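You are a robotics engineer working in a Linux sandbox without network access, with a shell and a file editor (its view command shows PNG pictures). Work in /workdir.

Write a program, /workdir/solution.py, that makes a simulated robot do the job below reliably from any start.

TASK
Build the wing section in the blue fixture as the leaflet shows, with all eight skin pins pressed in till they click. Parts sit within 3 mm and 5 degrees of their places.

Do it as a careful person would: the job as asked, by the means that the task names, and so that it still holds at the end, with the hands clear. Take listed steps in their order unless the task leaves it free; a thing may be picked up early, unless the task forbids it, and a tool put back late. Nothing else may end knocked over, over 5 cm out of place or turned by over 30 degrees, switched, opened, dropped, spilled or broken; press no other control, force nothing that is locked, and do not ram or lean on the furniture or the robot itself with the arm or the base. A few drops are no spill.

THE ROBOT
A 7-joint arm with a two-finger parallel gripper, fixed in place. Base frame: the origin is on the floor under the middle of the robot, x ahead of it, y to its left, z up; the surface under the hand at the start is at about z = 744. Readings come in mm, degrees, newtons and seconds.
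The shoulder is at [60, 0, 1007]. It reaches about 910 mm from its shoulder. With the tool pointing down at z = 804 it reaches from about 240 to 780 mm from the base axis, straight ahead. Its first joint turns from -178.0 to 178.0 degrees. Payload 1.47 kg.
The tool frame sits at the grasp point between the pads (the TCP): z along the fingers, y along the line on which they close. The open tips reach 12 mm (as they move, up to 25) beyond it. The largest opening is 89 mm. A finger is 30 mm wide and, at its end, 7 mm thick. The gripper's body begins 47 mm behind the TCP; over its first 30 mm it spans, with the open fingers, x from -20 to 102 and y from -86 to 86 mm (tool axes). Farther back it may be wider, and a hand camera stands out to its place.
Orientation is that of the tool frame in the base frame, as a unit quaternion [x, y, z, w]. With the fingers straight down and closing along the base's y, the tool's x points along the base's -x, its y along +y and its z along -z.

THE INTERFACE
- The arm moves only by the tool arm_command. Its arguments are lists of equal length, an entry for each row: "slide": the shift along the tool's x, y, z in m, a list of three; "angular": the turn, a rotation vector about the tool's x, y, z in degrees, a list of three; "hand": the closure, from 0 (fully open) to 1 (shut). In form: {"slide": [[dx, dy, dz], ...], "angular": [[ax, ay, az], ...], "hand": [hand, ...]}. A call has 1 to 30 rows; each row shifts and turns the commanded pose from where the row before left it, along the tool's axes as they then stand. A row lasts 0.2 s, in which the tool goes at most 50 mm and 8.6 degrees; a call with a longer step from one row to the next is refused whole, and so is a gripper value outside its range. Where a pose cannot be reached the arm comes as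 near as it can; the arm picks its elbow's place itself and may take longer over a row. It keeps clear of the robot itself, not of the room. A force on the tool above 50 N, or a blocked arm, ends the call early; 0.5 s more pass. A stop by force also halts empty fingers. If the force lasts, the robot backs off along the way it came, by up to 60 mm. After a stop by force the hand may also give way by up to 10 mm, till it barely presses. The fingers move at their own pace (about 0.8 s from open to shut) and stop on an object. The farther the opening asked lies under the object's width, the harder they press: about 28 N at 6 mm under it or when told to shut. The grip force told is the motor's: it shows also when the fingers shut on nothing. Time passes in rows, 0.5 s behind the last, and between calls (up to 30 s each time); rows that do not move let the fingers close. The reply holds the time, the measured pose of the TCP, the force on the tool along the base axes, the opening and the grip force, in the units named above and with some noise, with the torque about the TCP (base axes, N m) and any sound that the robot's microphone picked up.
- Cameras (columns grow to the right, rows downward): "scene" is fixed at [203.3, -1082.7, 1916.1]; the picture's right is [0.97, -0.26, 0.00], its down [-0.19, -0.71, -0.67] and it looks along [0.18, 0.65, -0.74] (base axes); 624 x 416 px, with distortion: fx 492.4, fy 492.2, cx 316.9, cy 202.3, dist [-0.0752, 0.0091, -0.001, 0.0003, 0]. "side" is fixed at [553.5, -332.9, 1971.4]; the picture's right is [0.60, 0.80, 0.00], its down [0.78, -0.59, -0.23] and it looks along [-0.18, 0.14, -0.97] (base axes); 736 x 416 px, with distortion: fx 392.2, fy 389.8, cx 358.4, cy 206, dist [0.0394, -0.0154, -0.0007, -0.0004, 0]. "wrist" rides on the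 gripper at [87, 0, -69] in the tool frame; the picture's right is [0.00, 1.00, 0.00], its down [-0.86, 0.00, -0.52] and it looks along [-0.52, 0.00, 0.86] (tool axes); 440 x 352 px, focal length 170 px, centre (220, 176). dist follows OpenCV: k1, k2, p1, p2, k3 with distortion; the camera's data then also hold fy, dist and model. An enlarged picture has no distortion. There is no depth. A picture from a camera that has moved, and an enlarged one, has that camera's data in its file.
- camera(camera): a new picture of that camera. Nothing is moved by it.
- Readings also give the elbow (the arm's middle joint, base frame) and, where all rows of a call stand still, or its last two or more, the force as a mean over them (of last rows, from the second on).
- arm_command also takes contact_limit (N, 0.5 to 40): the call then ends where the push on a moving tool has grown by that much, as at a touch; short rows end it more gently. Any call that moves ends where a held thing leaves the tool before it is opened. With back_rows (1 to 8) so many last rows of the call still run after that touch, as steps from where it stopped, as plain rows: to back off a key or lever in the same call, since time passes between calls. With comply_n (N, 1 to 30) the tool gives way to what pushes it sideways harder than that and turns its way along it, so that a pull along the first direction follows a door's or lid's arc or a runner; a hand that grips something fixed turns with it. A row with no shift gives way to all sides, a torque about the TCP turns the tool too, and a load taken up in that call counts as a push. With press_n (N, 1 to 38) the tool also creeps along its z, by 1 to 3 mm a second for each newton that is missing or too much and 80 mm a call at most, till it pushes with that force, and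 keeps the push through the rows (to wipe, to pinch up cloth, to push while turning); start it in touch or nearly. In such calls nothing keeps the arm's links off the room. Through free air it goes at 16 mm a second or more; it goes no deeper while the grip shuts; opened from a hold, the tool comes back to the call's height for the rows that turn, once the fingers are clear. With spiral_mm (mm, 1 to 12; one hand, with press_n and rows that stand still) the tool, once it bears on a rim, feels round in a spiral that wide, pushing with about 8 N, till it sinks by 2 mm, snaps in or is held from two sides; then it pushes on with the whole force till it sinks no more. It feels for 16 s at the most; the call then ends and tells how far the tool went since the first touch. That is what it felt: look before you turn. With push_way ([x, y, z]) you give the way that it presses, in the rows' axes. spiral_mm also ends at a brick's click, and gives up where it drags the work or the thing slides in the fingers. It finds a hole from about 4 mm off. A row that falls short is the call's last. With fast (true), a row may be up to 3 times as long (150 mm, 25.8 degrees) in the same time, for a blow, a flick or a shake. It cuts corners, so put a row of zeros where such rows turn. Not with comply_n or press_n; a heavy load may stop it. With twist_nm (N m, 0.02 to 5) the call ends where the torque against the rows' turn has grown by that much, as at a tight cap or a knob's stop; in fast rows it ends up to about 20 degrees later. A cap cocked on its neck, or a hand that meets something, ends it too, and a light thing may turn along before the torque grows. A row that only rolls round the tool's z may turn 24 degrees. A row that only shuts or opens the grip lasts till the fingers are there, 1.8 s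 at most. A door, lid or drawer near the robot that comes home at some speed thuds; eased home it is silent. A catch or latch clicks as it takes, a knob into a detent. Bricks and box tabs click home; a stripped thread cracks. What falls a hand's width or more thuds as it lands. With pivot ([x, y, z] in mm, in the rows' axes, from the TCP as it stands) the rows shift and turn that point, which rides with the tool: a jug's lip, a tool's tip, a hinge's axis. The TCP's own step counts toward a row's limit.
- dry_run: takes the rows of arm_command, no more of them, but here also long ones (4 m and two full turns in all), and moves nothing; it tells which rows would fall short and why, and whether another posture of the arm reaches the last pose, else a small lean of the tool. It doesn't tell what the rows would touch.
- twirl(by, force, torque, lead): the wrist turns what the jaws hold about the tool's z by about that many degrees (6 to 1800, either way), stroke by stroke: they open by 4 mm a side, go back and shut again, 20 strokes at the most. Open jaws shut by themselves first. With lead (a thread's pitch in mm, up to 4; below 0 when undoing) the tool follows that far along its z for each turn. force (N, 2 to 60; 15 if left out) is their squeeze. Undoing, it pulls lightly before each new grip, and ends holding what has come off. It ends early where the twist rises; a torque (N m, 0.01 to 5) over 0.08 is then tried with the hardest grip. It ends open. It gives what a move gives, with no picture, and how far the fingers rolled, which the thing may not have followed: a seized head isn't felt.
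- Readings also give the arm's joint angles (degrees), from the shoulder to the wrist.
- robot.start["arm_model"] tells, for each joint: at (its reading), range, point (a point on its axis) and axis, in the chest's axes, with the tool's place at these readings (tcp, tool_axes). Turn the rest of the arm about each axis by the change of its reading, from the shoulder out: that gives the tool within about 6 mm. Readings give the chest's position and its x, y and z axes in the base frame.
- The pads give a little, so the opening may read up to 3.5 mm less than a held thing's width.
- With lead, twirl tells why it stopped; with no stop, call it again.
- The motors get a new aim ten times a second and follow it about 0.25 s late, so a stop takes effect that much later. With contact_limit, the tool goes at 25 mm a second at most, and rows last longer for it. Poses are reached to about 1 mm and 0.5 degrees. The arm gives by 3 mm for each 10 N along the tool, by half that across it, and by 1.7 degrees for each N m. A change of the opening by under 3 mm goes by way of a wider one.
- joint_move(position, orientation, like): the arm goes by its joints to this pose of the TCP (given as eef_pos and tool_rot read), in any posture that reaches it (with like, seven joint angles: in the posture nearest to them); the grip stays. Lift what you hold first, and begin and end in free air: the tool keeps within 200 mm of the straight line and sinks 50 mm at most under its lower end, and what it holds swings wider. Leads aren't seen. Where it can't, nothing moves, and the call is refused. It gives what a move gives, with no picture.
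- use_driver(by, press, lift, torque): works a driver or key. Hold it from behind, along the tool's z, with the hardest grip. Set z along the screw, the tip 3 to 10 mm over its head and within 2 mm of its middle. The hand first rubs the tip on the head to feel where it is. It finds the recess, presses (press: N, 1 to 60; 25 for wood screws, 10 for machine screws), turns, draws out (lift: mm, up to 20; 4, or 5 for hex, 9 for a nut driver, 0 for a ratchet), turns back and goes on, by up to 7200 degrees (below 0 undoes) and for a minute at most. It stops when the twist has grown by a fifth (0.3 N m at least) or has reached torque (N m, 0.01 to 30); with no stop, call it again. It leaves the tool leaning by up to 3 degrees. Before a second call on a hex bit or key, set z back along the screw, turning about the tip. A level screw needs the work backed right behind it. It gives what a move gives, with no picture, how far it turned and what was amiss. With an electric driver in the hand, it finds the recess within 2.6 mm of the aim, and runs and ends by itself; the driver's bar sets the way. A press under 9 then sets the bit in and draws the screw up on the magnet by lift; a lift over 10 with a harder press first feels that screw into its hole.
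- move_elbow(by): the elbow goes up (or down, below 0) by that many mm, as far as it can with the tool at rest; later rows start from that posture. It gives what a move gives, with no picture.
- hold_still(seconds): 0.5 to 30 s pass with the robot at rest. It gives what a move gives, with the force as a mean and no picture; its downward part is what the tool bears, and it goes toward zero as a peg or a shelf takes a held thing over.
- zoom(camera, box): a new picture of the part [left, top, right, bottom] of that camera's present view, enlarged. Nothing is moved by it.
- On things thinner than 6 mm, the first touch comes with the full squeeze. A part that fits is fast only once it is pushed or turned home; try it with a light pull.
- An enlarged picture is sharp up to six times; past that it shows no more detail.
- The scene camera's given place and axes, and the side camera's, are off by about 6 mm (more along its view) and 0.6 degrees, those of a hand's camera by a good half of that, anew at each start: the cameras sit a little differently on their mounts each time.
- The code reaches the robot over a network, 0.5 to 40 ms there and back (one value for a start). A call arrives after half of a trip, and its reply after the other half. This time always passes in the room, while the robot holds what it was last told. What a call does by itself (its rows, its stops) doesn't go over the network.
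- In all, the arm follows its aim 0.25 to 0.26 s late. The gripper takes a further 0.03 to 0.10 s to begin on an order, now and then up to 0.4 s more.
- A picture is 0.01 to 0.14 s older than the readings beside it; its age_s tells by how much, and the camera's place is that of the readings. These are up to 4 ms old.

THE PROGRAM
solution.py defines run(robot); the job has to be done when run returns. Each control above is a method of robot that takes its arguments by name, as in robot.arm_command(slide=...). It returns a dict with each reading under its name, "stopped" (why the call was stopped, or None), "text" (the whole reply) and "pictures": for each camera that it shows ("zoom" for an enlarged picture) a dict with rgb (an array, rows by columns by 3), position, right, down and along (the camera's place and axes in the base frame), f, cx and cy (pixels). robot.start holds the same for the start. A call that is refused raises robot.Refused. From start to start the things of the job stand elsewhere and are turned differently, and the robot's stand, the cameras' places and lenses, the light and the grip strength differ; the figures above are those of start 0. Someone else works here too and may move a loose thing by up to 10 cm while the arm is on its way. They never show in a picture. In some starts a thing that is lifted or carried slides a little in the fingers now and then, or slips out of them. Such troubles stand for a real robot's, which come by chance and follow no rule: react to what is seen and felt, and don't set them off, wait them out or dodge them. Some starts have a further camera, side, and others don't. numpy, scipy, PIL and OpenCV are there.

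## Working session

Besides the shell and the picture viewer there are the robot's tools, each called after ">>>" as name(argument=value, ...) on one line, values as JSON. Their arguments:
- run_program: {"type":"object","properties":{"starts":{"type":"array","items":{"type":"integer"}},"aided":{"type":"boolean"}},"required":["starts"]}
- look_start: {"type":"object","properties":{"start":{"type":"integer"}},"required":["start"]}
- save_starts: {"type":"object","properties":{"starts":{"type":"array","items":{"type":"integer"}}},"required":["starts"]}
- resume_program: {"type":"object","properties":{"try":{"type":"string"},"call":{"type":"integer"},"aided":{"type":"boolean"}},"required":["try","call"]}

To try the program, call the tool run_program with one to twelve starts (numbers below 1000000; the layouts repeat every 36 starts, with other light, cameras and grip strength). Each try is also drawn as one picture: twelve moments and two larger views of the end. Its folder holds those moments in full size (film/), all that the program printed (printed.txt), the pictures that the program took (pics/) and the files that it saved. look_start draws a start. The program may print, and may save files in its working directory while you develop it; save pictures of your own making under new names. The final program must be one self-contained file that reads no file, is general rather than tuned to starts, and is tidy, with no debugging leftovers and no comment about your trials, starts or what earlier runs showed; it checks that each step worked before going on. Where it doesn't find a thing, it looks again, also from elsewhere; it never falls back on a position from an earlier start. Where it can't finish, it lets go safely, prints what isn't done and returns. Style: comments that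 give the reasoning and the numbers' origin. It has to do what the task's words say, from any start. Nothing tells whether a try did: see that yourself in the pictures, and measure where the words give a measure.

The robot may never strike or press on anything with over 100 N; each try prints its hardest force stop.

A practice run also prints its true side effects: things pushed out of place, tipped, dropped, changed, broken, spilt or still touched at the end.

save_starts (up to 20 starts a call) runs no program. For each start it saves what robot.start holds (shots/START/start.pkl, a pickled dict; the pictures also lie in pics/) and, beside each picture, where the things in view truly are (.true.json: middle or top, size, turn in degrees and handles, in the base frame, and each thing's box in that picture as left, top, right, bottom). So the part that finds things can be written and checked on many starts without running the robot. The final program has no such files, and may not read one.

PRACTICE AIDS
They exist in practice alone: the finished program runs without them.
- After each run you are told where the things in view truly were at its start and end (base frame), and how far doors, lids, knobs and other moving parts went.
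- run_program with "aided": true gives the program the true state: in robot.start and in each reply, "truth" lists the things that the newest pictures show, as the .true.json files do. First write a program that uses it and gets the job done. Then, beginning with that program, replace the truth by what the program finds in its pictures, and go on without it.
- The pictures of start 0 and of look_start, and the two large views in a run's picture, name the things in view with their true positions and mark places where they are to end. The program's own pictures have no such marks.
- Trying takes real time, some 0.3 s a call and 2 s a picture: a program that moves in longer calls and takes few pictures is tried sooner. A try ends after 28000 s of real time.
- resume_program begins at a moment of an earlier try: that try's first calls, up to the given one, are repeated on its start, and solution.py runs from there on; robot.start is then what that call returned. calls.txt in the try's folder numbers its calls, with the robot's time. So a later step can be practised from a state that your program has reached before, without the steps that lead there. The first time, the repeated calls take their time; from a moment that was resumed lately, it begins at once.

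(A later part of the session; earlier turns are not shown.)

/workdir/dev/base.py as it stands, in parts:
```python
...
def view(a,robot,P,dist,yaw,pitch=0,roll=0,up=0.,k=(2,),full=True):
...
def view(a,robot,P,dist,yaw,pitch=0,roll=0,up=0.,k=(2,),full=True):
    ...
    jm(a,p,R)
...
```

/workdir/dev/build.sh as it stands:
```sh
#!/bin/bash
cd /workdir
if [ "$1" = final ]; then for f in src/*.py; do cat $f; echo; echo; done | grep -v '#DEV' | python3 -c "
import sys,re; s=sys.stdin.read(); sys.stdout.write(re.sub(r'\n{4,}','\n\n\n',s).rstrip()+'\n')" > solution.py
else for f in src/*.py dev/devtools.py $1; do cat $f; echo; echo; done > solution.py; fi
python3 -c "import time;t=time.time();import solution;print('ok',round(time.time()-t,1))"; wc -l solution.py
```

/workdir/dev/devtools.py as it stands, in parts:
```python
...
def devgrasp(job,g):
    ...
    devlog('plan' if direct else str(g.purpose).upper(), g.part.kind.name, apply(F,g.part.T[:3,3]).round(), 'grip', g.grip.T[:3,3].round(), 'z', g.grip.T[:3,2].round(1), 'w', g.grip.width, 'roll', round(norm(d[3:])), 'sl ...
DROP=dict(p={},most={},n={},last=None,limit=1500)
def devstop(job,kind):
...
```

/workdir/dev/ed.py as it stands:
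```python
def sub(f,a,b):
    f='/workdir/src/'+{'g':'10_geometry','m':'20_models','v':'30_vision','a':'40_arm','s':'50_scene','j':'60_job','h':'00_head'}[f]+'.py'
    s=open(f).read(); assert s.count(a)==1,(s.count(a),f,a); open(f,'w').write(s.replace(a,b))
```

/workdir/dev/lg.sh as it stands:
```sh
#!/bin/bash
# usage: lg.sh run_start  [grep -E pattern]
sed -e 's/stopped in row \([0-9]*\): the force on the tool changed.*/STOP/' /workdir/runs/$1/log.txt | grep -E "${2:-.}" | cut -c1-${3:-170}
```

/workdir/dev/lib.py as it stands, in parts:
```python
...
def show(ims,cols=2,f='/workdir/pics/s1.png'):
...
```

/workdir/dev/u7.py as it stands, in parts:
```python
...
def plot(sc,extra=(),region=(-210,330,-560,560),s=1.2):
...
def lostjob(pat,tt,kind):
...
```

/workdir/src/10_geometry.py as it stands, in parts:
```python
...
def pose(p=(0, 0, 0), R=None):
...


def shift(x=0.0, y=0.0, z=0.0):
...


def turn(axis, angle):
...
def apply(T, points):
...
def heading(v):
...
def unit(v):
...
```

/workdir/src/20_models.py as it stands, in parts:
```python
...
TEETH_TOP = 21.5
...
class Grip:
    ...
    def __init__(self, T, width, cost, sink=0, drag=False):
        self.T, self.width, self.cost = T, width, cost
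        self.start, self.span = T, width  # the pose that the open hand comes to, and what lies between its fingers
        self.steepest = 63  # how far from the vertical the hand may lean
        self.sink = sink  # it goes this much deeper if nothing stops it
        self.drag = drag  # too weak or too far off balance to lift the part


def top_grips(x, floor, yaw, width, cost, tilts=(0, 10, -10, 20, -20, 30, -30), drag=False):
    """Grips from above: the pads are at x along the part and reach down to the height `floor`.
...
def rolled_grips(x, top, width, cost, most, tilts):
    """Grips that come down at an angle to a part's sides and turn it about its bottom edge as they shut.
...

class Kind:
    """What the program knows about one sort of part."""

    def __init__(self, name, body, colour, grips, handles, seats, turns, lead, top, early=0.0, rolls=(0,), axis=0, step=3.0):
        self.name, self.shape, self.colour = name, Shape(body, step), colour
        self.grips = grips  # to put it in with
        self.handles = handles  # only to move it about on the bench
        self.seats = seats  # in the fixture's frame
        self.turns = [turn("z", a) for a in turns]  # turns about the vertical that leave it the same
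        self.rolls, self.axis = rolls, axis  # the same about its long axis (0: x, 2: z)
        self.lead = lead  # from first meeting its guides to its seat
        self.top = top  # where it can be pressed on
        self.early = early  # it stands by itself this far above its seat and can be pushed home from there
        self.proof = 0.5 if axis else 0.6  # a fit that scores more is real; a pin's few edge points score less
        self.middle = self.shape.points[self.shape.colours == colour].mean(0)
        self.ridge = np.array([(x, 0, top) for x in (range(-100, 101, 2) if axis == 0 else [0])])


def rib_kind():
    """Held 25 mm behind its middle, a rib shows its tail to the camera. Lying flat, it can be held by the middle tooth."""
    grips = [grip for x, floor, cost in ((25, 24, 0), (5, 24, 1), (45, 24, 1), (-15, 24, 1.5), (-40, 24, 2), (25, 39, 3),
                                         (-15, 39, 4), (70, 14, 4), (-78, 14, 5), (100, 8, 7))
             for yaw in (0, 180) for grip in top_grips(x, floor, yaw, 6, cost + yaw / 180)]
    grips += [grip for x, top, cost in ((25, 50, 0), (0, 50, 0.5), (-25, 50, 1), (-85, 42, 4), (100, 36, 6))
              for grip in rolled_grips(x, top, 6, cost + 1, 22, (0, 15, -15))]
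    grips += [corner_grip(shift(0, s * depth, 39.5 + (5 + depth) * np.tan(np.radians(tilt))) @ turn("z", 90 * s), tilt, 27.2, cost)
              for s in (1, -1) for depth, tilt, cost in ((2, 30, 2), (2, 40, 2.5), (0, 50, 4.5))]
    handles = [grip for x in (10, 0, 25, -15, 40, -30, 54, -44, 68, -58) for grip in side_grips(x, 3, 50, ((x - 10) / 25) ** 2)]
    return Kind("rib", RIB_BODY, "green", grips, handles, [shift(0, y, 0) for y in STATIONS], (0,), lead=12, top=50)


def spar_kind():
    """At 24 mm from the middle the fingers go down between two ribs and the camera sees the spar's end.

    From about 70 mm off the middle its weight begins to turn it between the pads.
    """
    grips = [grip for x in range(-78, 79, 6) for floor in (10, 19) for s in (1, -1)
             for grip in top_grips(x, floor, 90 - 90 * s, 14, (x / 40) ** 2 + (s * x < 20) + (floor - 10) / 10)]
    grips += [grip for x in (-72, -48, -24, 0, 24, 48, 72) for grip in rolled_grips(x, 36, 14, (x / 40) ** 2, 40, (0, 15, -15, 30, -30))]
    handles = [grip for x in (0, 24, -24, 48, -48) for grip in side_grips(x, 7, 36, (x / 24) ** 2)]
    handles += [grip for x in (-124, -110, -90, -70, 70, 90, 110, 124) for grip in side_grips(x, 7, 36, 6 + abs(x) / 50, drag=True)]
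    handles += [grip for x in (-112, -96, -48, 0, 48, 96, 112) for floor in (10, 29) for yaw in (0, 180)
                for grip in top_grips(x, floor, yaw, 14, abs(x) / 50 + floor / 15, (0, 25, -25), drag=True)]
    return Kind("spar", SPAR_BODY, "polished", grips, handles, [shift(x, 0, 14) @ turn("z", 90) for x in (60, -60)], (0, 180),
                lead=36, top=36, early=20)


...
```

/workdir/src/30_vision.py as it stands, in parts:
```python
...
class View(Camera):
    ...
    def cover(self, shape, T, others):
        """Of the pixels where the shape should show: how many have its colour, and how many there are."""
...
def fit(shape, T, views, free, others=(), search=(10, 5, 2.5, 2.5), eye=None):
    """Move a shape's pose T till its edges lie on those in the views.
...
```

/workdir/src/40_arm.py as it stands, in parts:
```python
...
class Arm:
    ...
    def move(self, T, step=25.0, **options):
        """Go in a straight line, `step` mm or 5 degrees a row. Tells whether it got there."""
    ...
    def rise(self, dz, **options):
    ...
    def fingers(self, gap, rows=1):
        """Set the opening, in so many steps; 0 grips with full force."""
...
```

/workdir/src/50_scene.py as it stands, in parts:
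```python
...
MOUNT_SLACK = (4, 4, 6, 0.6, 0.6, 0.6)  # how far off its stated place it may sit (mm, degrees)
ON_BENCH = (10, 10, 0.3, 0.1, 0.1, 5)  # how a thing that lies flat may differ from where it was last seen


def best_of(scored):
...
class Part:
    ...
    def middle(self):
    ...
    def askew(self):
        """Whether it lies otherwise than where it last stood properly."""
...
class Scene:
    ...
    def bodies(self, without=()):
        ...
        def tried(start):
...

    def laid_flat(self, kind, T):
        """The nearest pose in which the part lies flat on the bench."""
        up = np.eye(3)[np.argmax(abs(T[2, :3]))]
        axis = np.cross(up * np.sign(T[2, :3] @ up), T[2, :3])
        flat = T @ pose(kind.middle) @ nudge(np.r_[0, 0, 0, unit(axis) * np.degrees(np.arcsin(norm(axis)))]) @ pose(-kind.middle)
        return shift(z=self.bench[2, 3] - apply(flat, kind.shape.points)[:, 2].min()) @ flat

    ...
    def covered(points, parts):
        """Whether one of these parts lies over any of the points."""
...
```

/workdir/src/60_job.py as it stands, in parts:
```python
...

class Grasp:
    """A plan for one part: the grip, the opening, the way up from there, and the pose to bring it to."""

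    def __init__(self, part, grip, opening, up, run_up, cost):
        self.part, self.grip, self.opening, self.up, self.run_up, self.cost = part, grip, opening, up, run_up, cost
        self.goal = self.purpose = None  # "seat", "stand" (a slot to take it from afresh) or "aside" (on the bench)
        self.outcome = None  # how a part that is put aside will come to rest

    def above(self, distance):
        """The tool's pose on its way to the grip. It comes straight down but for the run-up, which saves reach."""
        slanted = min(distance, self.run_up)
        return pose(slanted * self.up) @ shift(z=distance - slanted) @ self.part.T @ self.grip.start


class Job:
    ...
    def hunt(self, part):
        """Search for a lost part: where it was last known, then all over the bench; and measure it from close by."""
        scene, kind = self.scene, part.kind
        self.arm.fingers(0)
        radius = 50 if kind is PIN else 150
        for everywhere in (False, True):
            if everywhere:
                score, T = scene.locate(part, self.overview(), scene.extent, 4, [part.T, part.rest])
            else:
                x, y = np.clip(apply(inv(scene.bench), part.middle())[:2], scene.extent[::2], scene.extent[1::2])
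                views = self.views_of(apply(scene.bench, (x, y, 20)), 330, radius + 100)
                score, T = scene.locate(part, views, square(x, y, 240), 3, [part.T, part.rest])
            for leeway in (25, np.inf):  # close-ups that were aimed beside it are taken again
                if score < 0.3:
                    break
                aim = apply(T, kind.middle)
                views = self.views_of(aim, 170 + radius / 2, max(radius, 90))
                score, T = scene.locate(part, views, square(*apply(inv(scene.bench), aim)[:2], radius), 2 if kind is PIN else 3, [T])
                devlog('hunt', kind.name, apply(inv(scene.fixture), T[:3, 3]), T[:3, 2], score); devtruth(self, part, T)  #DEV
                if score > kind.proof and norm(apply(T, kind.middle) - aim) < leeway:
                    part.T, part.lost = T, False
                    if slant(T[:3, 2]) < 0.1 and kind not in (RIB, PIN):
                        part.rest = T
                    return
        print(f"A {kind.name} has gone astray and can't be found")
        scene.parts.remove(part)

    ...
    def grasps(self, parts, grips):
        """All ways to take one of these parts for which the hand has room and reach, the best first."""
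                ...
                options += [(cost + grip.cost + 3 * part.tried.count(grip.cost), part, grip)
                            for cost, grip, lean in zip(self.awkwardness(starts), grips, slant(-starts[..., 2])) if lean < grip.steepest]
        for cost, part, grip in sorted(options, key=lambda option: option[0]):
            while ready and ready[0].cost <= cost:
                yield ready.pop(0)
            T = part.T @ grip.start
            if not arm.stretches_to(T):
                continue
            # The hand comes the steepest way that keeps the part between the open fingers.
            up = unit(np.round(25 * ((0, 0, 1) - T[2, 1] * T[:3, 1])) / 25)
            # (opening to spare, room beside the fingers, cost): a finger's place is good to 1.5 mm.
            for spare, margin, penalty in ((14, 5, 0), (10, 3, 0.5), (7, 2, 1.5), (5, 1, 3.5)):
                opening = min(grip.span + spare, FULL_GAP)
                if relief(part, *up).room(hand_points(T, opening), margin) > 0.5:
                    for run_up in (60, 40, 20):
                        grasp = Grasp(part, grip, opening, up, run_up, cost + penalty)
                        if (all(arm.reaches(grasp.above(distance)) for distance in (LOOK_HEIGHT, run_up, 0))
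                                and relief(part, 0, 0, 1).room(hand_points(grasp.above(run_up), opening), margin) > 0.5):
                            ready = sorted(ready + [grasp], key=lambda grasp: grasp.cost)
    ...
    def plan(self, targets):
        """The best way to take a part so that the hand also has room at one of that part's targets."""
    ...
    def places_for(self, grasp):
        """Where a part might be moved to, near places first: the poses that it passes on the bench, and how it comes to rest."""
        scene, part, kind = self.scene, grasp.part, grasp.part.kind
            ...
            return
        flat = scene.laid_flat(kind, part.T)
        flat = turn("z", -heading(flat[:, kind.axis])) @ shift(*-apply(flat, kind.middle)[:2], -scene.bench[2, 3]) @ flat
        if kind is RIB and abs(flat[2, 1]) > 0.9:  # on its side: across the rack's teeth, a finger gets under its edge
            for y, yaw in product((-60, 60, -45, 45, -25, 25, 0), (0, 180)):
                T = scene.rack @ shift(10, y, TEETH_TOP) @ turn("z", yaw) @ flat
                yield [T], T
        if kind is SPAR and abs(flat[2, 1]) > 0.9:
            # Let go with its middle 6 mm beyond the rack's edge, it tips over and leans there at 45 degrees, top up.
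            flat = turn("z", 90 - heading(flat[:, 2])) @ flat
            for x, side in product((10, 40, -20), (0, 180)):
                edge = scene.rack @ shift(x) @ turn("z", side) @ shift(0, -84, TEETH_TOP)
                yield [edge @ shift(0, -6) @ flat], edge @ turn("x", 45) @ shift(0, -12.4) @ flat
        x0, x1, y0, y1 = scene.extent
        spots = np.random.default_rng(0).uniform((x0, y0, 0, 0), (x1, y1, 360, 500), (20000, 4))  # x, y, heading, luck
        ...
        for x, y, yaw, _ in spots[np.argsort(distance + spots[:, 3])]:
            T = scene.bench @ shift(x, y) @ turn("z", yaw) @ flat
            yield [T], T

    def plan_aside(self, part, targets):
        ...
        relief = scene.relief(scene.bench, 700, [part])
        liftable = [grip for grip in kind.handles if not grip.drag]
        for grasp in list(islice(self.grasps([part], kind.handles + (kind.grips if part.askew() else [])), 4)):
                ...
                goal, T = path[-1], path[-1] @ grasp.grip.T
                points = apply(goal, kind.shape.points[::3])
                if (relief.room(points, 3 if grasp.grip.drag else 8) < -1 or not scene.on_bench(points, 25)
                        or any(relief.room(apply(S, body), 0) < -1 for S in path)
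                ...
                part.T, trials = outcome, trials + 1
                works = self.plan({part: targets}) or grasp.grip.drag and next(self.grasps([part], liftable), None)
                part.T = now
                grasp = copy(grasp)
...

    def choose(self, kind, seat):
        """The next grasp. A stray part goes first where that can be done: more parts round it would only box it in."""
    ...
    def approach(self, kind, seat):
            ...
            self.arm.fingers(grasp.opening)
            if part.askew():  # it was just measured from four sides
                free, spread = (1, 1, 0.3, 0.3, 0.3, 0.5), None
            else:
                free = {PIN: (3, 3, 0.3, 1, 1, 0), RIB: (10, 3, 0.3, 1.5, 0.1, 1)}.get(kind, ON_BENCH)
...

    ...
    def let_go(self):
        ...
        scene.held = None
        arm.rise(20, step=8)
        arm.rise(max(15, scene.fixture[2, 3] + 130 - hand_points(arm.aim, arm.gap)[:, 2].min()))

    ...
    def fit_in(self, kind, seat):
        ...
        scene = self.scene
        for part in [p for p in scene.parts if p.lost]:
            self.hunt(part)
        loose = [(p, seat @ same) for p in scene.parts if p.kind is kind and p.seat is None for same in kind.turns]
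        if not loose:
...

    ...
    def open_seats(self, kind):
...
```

```bash
cd /workdir; cat > /tmp/e1.py <<'EOF'
exec(open('dev/ed.py').read())
# neighbours
sub('s','''    def laid_flat(self, kind, T):''','''    def check_neighbours(self, part, views):
        """Mark as lost the loose parts within 70 mm of this one that show well, but not as they were: it has pushed them."""
        own = apply(part.T, part.kind.shape.points[::8])
        for other in self.parts:
            shape = other.kind.shape
            if other is part or other.seat is not None or norm(apply(other.T, shape.points[::8])[:, None] - own, axis=2).min() > 70:
                continue
            rest = self.bodies([other])
            if other.kind is not PIN and sum(view.cover(shape, other.T, rest)[1] for view in views) > 1500:
                other.lost |= fit(shape, other.T, views, BARELY, rest, (2.5, 2.5))[1] < other.kind.proof + 0.05

    def laid_flat(self, kind, T):''')
sub('s','''ON_BENCH = (10, 10, 0.3, 0.1, 0.1, 5)  # how a thing that lies flat may differ from where it was last seen
''','''ON_BENCH = (10, 10, 0.3, 0.1, 0.1, 5)  # how a thing that lies flat may differ from where it was last seen
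BARELY = (1, 1, 0.3, 0.3, 0.3, 0.5)  # the same for one that was measured from four sides
''')
sub('j','''            if part.askew():  # it was just measured from four sides
                free, spread = (1, 1, 0.3, 0.3, 0.3, 0.5), None
''','''            if part.askew():
                free, spread = BARELY, None
''')
sub('j','''                        part.rest = T
                    return
''','''                        part.rest = T
                    return scene.check_neighbours(part, views)
''')
sub('j','''        for part in [p for p in scene.parts if p.lost]:
            self.hunt(part)
''','''        for _ in range(3):  # a search may show that a neighbour has moved too
            for part in [p for p in scene.parts if p.lost]:
                self.hunt(part)
''')
# retreat
sub('j','''class Grasp:
''','''def way_up(T):
    """The steepest way for a hand at T that keeps a part between its open fingers."""
    return unit((0, 0, 1) - T[2, 1] * T[:3, 1])


class Grasp:
''')
sub('j','''            # The hand comes the steepest way that keeps the part between the open fingers.
            up = unit(np.round(25 * ((0, 0, 1) - T[2, 1] * T[:3, 1])) / 25)
''','''            up = unit(np.round(25 * way_up(T)) / 25)  # rounded, so that like grips share a relief
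''')
sub('j','''        arm.rise(20, step=8)
        arm.rise(max(15''','''        arm.move(pose(30 * way_up(arm.aim)) @ arm.aim, step=8)
        arm.rise(max(15''')
# bottom grips
sub('m','''        self.drag = drag  # too weak or too far off balance to lift the part
''','''        self.drag = drag  # too weak or too far off balance to lift the part
        self.topple = False  # it holds the part upside down, only to lay it on its side
''')
sub('m','''class Kind:
''','''def bottom_grips(places, top, floors, width, steepest):
    """Grips on the bottom edge of a part that has landed on its top."""
    over, grips = shift(z=top) @ turn("x", 180), []
    for x, cost in places:
        grips += [grip for floor in floors for yaw in (0, 180) for grip in top_grips(x, floor, yaw, width, cost + floor / 20, (0, 20, -20))]
        grips += rolled_grips(x, top, width, cost + 1, steepest, (0, 15, -15))
    for grip in grips:
        grip.T, grip.start, grip.topple = over @ grip.T, over @ grip.start, True
    return grips


class Kind:
''')
sub('m','''((x - 10) / 25) ** 2)]
''','''((x - 10) / 25) ** 2)]
    handles += bottom_grips([(x, abs(x - 10) / 25) for x in (10, 35, -15, 60, -55, 85, -75)], 50, (24, 39), 6, 40)
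''')
sub('m','''    handles += [grip for x in (-124, -110, -90''','''    handles += bottom_grips([(x, (x / 40) ** 2) for x in (0, 24, -24, 66, -66)], 36, (19, 26), 14, 40)
    handles += [grip for x in (-124, -110, -90''')
sub('j','''        flat = scene.laid_flat(kind, part.T)
        flat = turn("z", -heading(flat[:, kind.axis])) @ shift(*-apply(flat, kind.middle)[:2], -scene.bench[2, 3]) @ flat
        if kind is RIB and abs(flat[2, 1]) > 0.9:  # on its side: across the rack's teeth, a finger gets under its edge
''','''        flat = scene.laid_flat(kind, turn("x", 90) if grasp.grip.topple else part.T)
        held = flat = turn("z", -heading(flat[:, kind.axis])) @ shift(*-apply(flat, kind.middle)[:2], -scene.bench[2, 3]) @ flat
        if grasp.grip.topple:  # let go on its top edge and 35 degrees off the vertical, it falls on its side
            edge = shift(y=apply(flat, (0, 0, kind.top))[1])
            held = edge @ turn("x", 55) @ inv(edge) @ flat
        elif kind is RIB and abs(flat[2, 1]) > 0.9:  # on its side: across the rack's teeth, a finger gets under its edge
''')
sub('j','''        if kind is SPAR and abs(flat[2, 1]) > 0.9:
            # Let go with its middle 6 mm beyond the rack's edge, it tips over and leans there at 45 degrees, top up.
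            flat = turn("z", 90 - heading(flat[:, 2])) @ flat
            for x, side in product((10, 40, -20), (0, 180)):
                edge = scene.rack @ shift(x) @ turn("z", side) @ shift(0, -84, TEETH_TOP)
                yield [edge @ shift(0, -6) @ flat], edge @ turn("x", 45) @ shift(0, -12.4) @ flat
''','''        elif kind is SPAR and abs(flat[2, 1]) > 0.9:
            # Let go with its middle 6 mm beyond the rack's edge, it tips off, top up: it stands, or leans there at 45 degrees.
            held = flat = turn("z", 90 - heading(flat[:, 2])) @ flat
            edges = [scene.rack @ shift(x) @ turn("z", side) @ shift(0, -84, TEETH_TOP)
                     for x in (10, 40, -20, 52, -32) for side in (180, 0)]
            landing = [(x, y, -TEETH_TOP) for x in (-110, 0, 110) for y in range(-60, 0, 6)]
            others = [p for p in scene.parts if p is not part and p.seat is None]
            for edge in sorted(edges, key=lambda edge: scene.covered(apply(edge, landing), others)):
                yield [edge @ shift(0, -6) @ flat], edge @ turn("x", 45) @ shift(0, -12.4) @ flat
''')
sub('j','''            T = scene.bench @ shift(x, y) @ turn("z", yaw) @ flat
            yield [T], T
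''','''            spot = scene.bench @ shift(x, y) @ turn("z", yaw)
            yield [spot @ held], spot @ flat
''')
sub('j','''                points = apply(goal, kind.shape.points[::3])
''','''                points = apply(outcome if grasp.grip.topple else goal, kind.shape.points[::3])
''')
EOF
python3 /tmp/e1.py; dev/build.sh; export OMP_NUM_THREADS=1 OPENBLAS_NUM_THREADS=1; grep -n "def sim" -A16 dev/t5.py; cat > /tmp/t.py <<'EOF'
exec(open('dev/u7.py').read().rsplit('if __name__',1)[0])
for pat,tt,kind in (('016_start158',162.0,'rib'),('016_start156',261.5,'spar'),('016_start163',234.1,'spar'),('016_start152',300.2,'spar')):
    job,sc,part,close=lostjob(pat,tt,kind); print(pat,apply(inv(sc.fixture),part.T[:3,3]).round(),part.T[:3,2].round(2)); t0=time.time()
    for i in range(5):
        try: g=job.choose(part.kind,job.open_seats(part.kind)[0])
        except GiveUp as e: print(e); break
        devgrasp(job,g); p=g.part; p.T=g.outcome if g.purpose=='aside' else g.goal; p.tried.append(g.grip.cost)
        if g.purpose=='seat': p.seat=g.goal
        if g.purpose!='aside': p.rest=p.T
        if part.seat is not None: break
    print('time',time.time()-t0)
EOF
python3 /tmp/t.py
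```

```text
ok 2.0
1896 solution.py
10:def sim(job,kind,n=6):
11-    "play the planner with ideal outcomes"
12-    sc=job.scene; sc.held=None
13-    for _ in range(n):
14-        if not job.open_seats(kind): print('done'); return
15-        seat=job.open_seats(kind)[0]; t=time.time()
16-        try: g=job.choose(kind,seat)
17-        except GiveUp as e: print('GIVEUP',round(time.time()-t)); return
18-        print('%4.1f'%(time.time()-t),end=' '); devgrasp(job,g); p=g.part; p.T=g.outcome if g.purpose=='aside' else g.goal; p.tried.append(g.grip.cost)
19-        if g.purpose=='seat': p.seat=g.goal
20-        if g.purpose!='aside' or slant(p.T[:3,2])<1 and kind not in (RIB,PIN): p.rest=p.T
21-def setT(sc,p,xyz,z):
22-    p.T=min([q for q in [p.T]],key=id)
23-if __name__=='__main__':
24-    for a in sys.argv[1:]:
25-        run,t,kind=a.split(':'); print('==',a); job,sc=rjob(run,float(t)); sim(job,KINDS[kind],9)
016_start158 [ -6. 192.  20.] [ 0.57 -0.57 -0.6 ]
plan rib -10. 265. -4  grip 25. 0. 49  z 0. -0. -1  w 6 roll 0 slant 0 open 20 cost 0.15
ASIDE rib -6. 192. 20  grip 10. -0. -9  z 0. 0. 1  w 6 roll 12 slant 41 open 37 cost 9.63 carry -145. 187. 31  
STAND rib -122. 185. -9  grip -0. 26. 54  z 0. -0.6 -0.8 w 27.20 roll 0 slant 50 open 32 cost 12.42 carry -10. 231. -4  
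plan rib -10. 231. -4  grip 25. 0. 49  z 0. -0. -1  w 6 roll 0 slant 0 open 20 cost 0.13
time 35.41319823265076
016_start156 [ 101. -172.   24.] [-0.  0. -1.]
plan spar -32. -228. -12  grip -24. -0. 35  z 0. 0. -1  w 14 roll 0 slant 0 open 28 cost 1.15
there is no way to take the next spar
time 25.21070122718811
016_start163 [  35. -215.   -5.] [-0.16 -0.99 -0.  ]
ASIDE spar 35. -215. -5  grip -0. -18. 18  z 0. 1. 0  w 36 roll 0 slant 0 open 50 cost 0.07 carry -0. 372. 16  
plan spar -0. 375. -6  grip -24. -0. 42  z 0. 0. -1  w 14 roll 22 slant 23 open 54 cost 7.48
time 2.937562942504883
016_start152 [  50. -183.   -5.] [-0.11 -0.99  0.  ]
ASIDE spar 50. -183. -5  grip -0. -18. 18  z 0. 1. 0  w 36 roll 0 slant 0 open 50 cost 0.13 carry -0. 371. 16  
plan spar -0. 374. -6  grip -24. -0. 42  z 0. 0. -1  w 14 roll 22 slant 23 open 54 cost 7.46
time 3.2231154441833496
```

```bash
cd /workdir; export OMP_NUM_THREADS=1 OPENBLAS_NUM_THREADS=1; cat > /tmp/t.py <<'EOF'
exec(open('dev/u7.py').read().rsplit('if __name__',1)[0])
job,sc,part,close=lostjob('016_start156',261.5,'spar'); print(sc.fixture[:3,3],part.middle())
for g in islice(job.grasps([part],SPAR.handles+SPAR.grips),6): devgrasp(job,g)
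show([plot(sc,s=.8),close[1].rgb.astype(np.uint8)],2)
EOF
python3 /tmp/t.py
```

```text
[350.07 357.19 751.78] [543.21 306.47 759.45]
NONE spar 101. -172. 24  grip 0. -0. -8  z 0. 0. 1  w 14 roll 0 slant 0 open 28 cost 1.11
NONE spar 101. -172. 24  grip 0. -0. -15  z 0. 0. 1  w 14 roll 0 slant 0 open 28 cost 1.46
NONE spar 101. -172. 24  grip -24. -0. -8  z 0. 0. 1  w 14 roll 0 slant 0 open 28 cost 1.48
NONE spar 101. -172. 24  grip -0. -0. -8  z 0. 0. 1  w 14 roll 0 slant 0 open 28 cost 1.69
NONE spar 101. -172. 24  grip -24. -0. -15  z 0. 0. 1  w 14 roll 0 slant 0 open 28 cost 1.83
NONE spar 101. -172. 24  grip -0. -0. -15  z 0. 0. 1  w 14 roll 0 slant 0 open 28 cost 2.04
```

View /workdir/pics/s1.png

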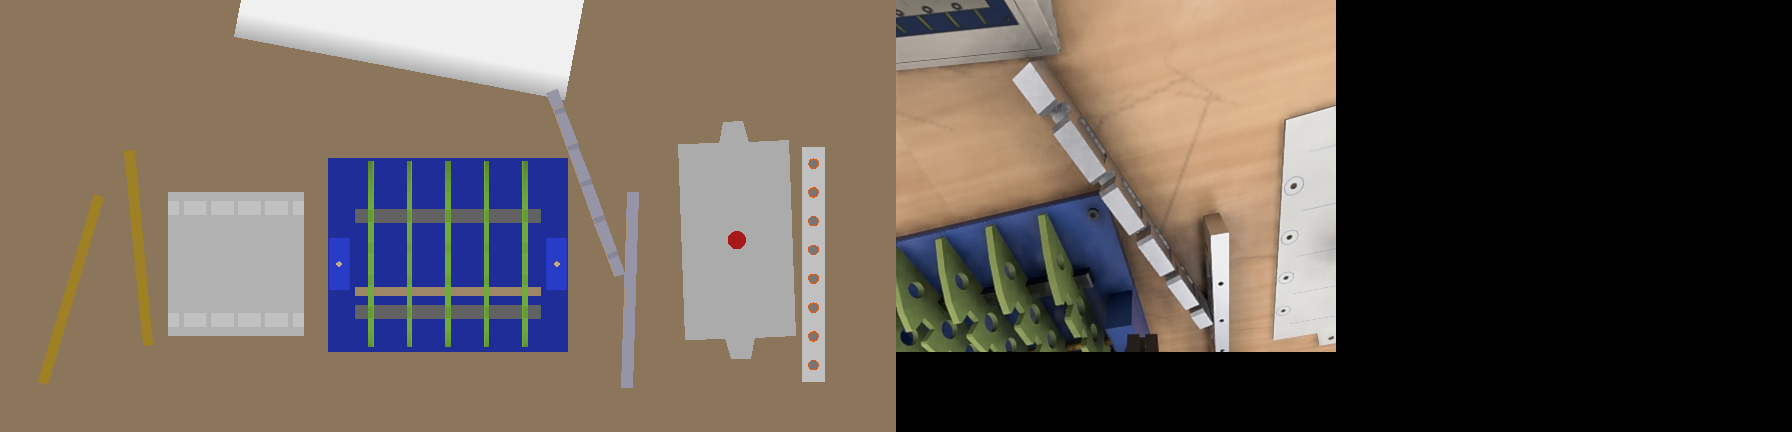

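```bash
cd /workdir; cat > /tmp/e1.py <<'EOF'
exec(open('dev/ed.py').read())
sub('j','''                works = self.plan({part: targets}) or grasp.grip.drag and next(self.grasps([part], liftable), None)
''','''                works = self.plan({part: targets}) or grasp.grip not in liftable and next(self.grasps([part], liftable), None)
''')
sub('j','''liftable = [grip for grip in kind.handles if not grip.drag]''','''liftable = [grip for grip in kind.handles if not (grip.drag or grip.topple)]''')
EOF
python3 /tmp/e1.py; sed -i 's/or grasp.grip not in liftable and next/or (grasp.grip.drag or grasp.grip.topple) and next/' src/60_job.py; dev/build.sh; export OMP_NUM_THREADS=1 OPENBLAS_NUM_THREADS=1; cat > /tmp/t.py <<'EOF'
exec(open('dev/u7.py').read().rsplit('if __name__',1)[0])
job,sc,part,close=lostjob('016_start156',261.5,'spar'); sim(job,SPAR)
EOF
python3 /tmp/t.py; dev/lg.sh 016_start159 "DROP|hunt|SETBACK|ASIDE|glide|plan pin" | tail -22
```

```text
ok 1.8
1896 solution.py
 1.8 ASIDE spar 101. -172. 24  grip 0. -0. -8  z 0. 0. 1  w 14 roll 0 slant 0 open 28 cost 1.11 carry 226. -331. 22  
 3.2 ASIDE spar 205. -334. -5  grip 10. 23. 18  z -0.4 -0.9 -0. w 36 roll 0 slant 25 open 50 cost 3.41 carry -30. 371. 16  
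 2.1 plan spar -30. 374. -6  grip 24. 0. 42  z 0. -0. -1  w 14 roll 22 slant 23 open 54 cost 7.96
 0.2 plan spar -32. -228. -12  grip 24. 0. 35  z 0. -0. -1  w 14 roll 0 slant 0 open 28 cost 0.46
done
530.2 glide 22.02 249.03 -0. 482.21
532.4 DROP pin glide 19. -434. 30  
556.3 SETBACK the pin slipped out of the fingers
598.9 hunt pin 80.69 26.89 12.25 0.97 0.04 -0.22 0.66
598.9 plan pin 126. -457. 8  grip 0. 0. 30  z -0. -0. -1  w 12 roll 0 slant 0 open 26 cost 0.02
625.6 glide -37.91 277.42 -0. 485.00
657.7 plan pin -18. -457. 8  grip 0. 0. 30  z -0. -0. -1  w 12 roll 0 slant 0 open 26 cost 0.03
673.5 glide -21.66 249.06 -0. 482.62
680.7 DROP pin travel -49. -4. 120  
682.9 SETBACK the pin slipped out of the fingers
723.5 hunt pin -37.51 -2.27 62.65 0.77 0.11 0.63 0.75
723.5 ASIDE pin -38. -2. 63  grip -24. 0. 8  z 0.9 -0. -0.4 w 12 roll 0 slant 14 open 26 cost 4.78 carry -143. -57. -6  
763.9 glide -87.65 -48.15 -0. 109.91
816.4 hunt pin -142.7 -57.95 -6.05 -0.44 -0.9 -0. 0.78
816.4 plan pin -143. -58. -6  grip -23. -0. 29  z 0.6 0. -0.8 w 12 roll 0 slant 50 open 26 cost 8.66
843.1 glide 19.77 22.56 0. 145.40
871.6 plan pin -54. -457. 8  grip 0. 0. 30  z -0. -0. -1  w 12 roll 0 slant 0 open 26 cost 0.05
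885.3 glide 66.41 251.38 -0. 447.14
906.9 plan pin -90. -457. 8  grip 0. 0. 30  z -0. -0. -1  w 12 roll 0 slant 0 open 26 cost 0.06
922.3 glide 18.85 269.34 -0. 434.22
943.5 plan pin -126. -457. 8  grip 0. 0. 30  z -0. -0. -1  w 12 roll 0 slant 0 open 26 cost 0.08
958.6 glide 117.65 243.02 -0. 427.14
```

```bash
cd /workdir; sed -i 's/last=None,limit=1500/last=None,limit=3200/' dev/devtools.py; dev/build.sh
```

```text
ok 1.8
1896 solution.py
```

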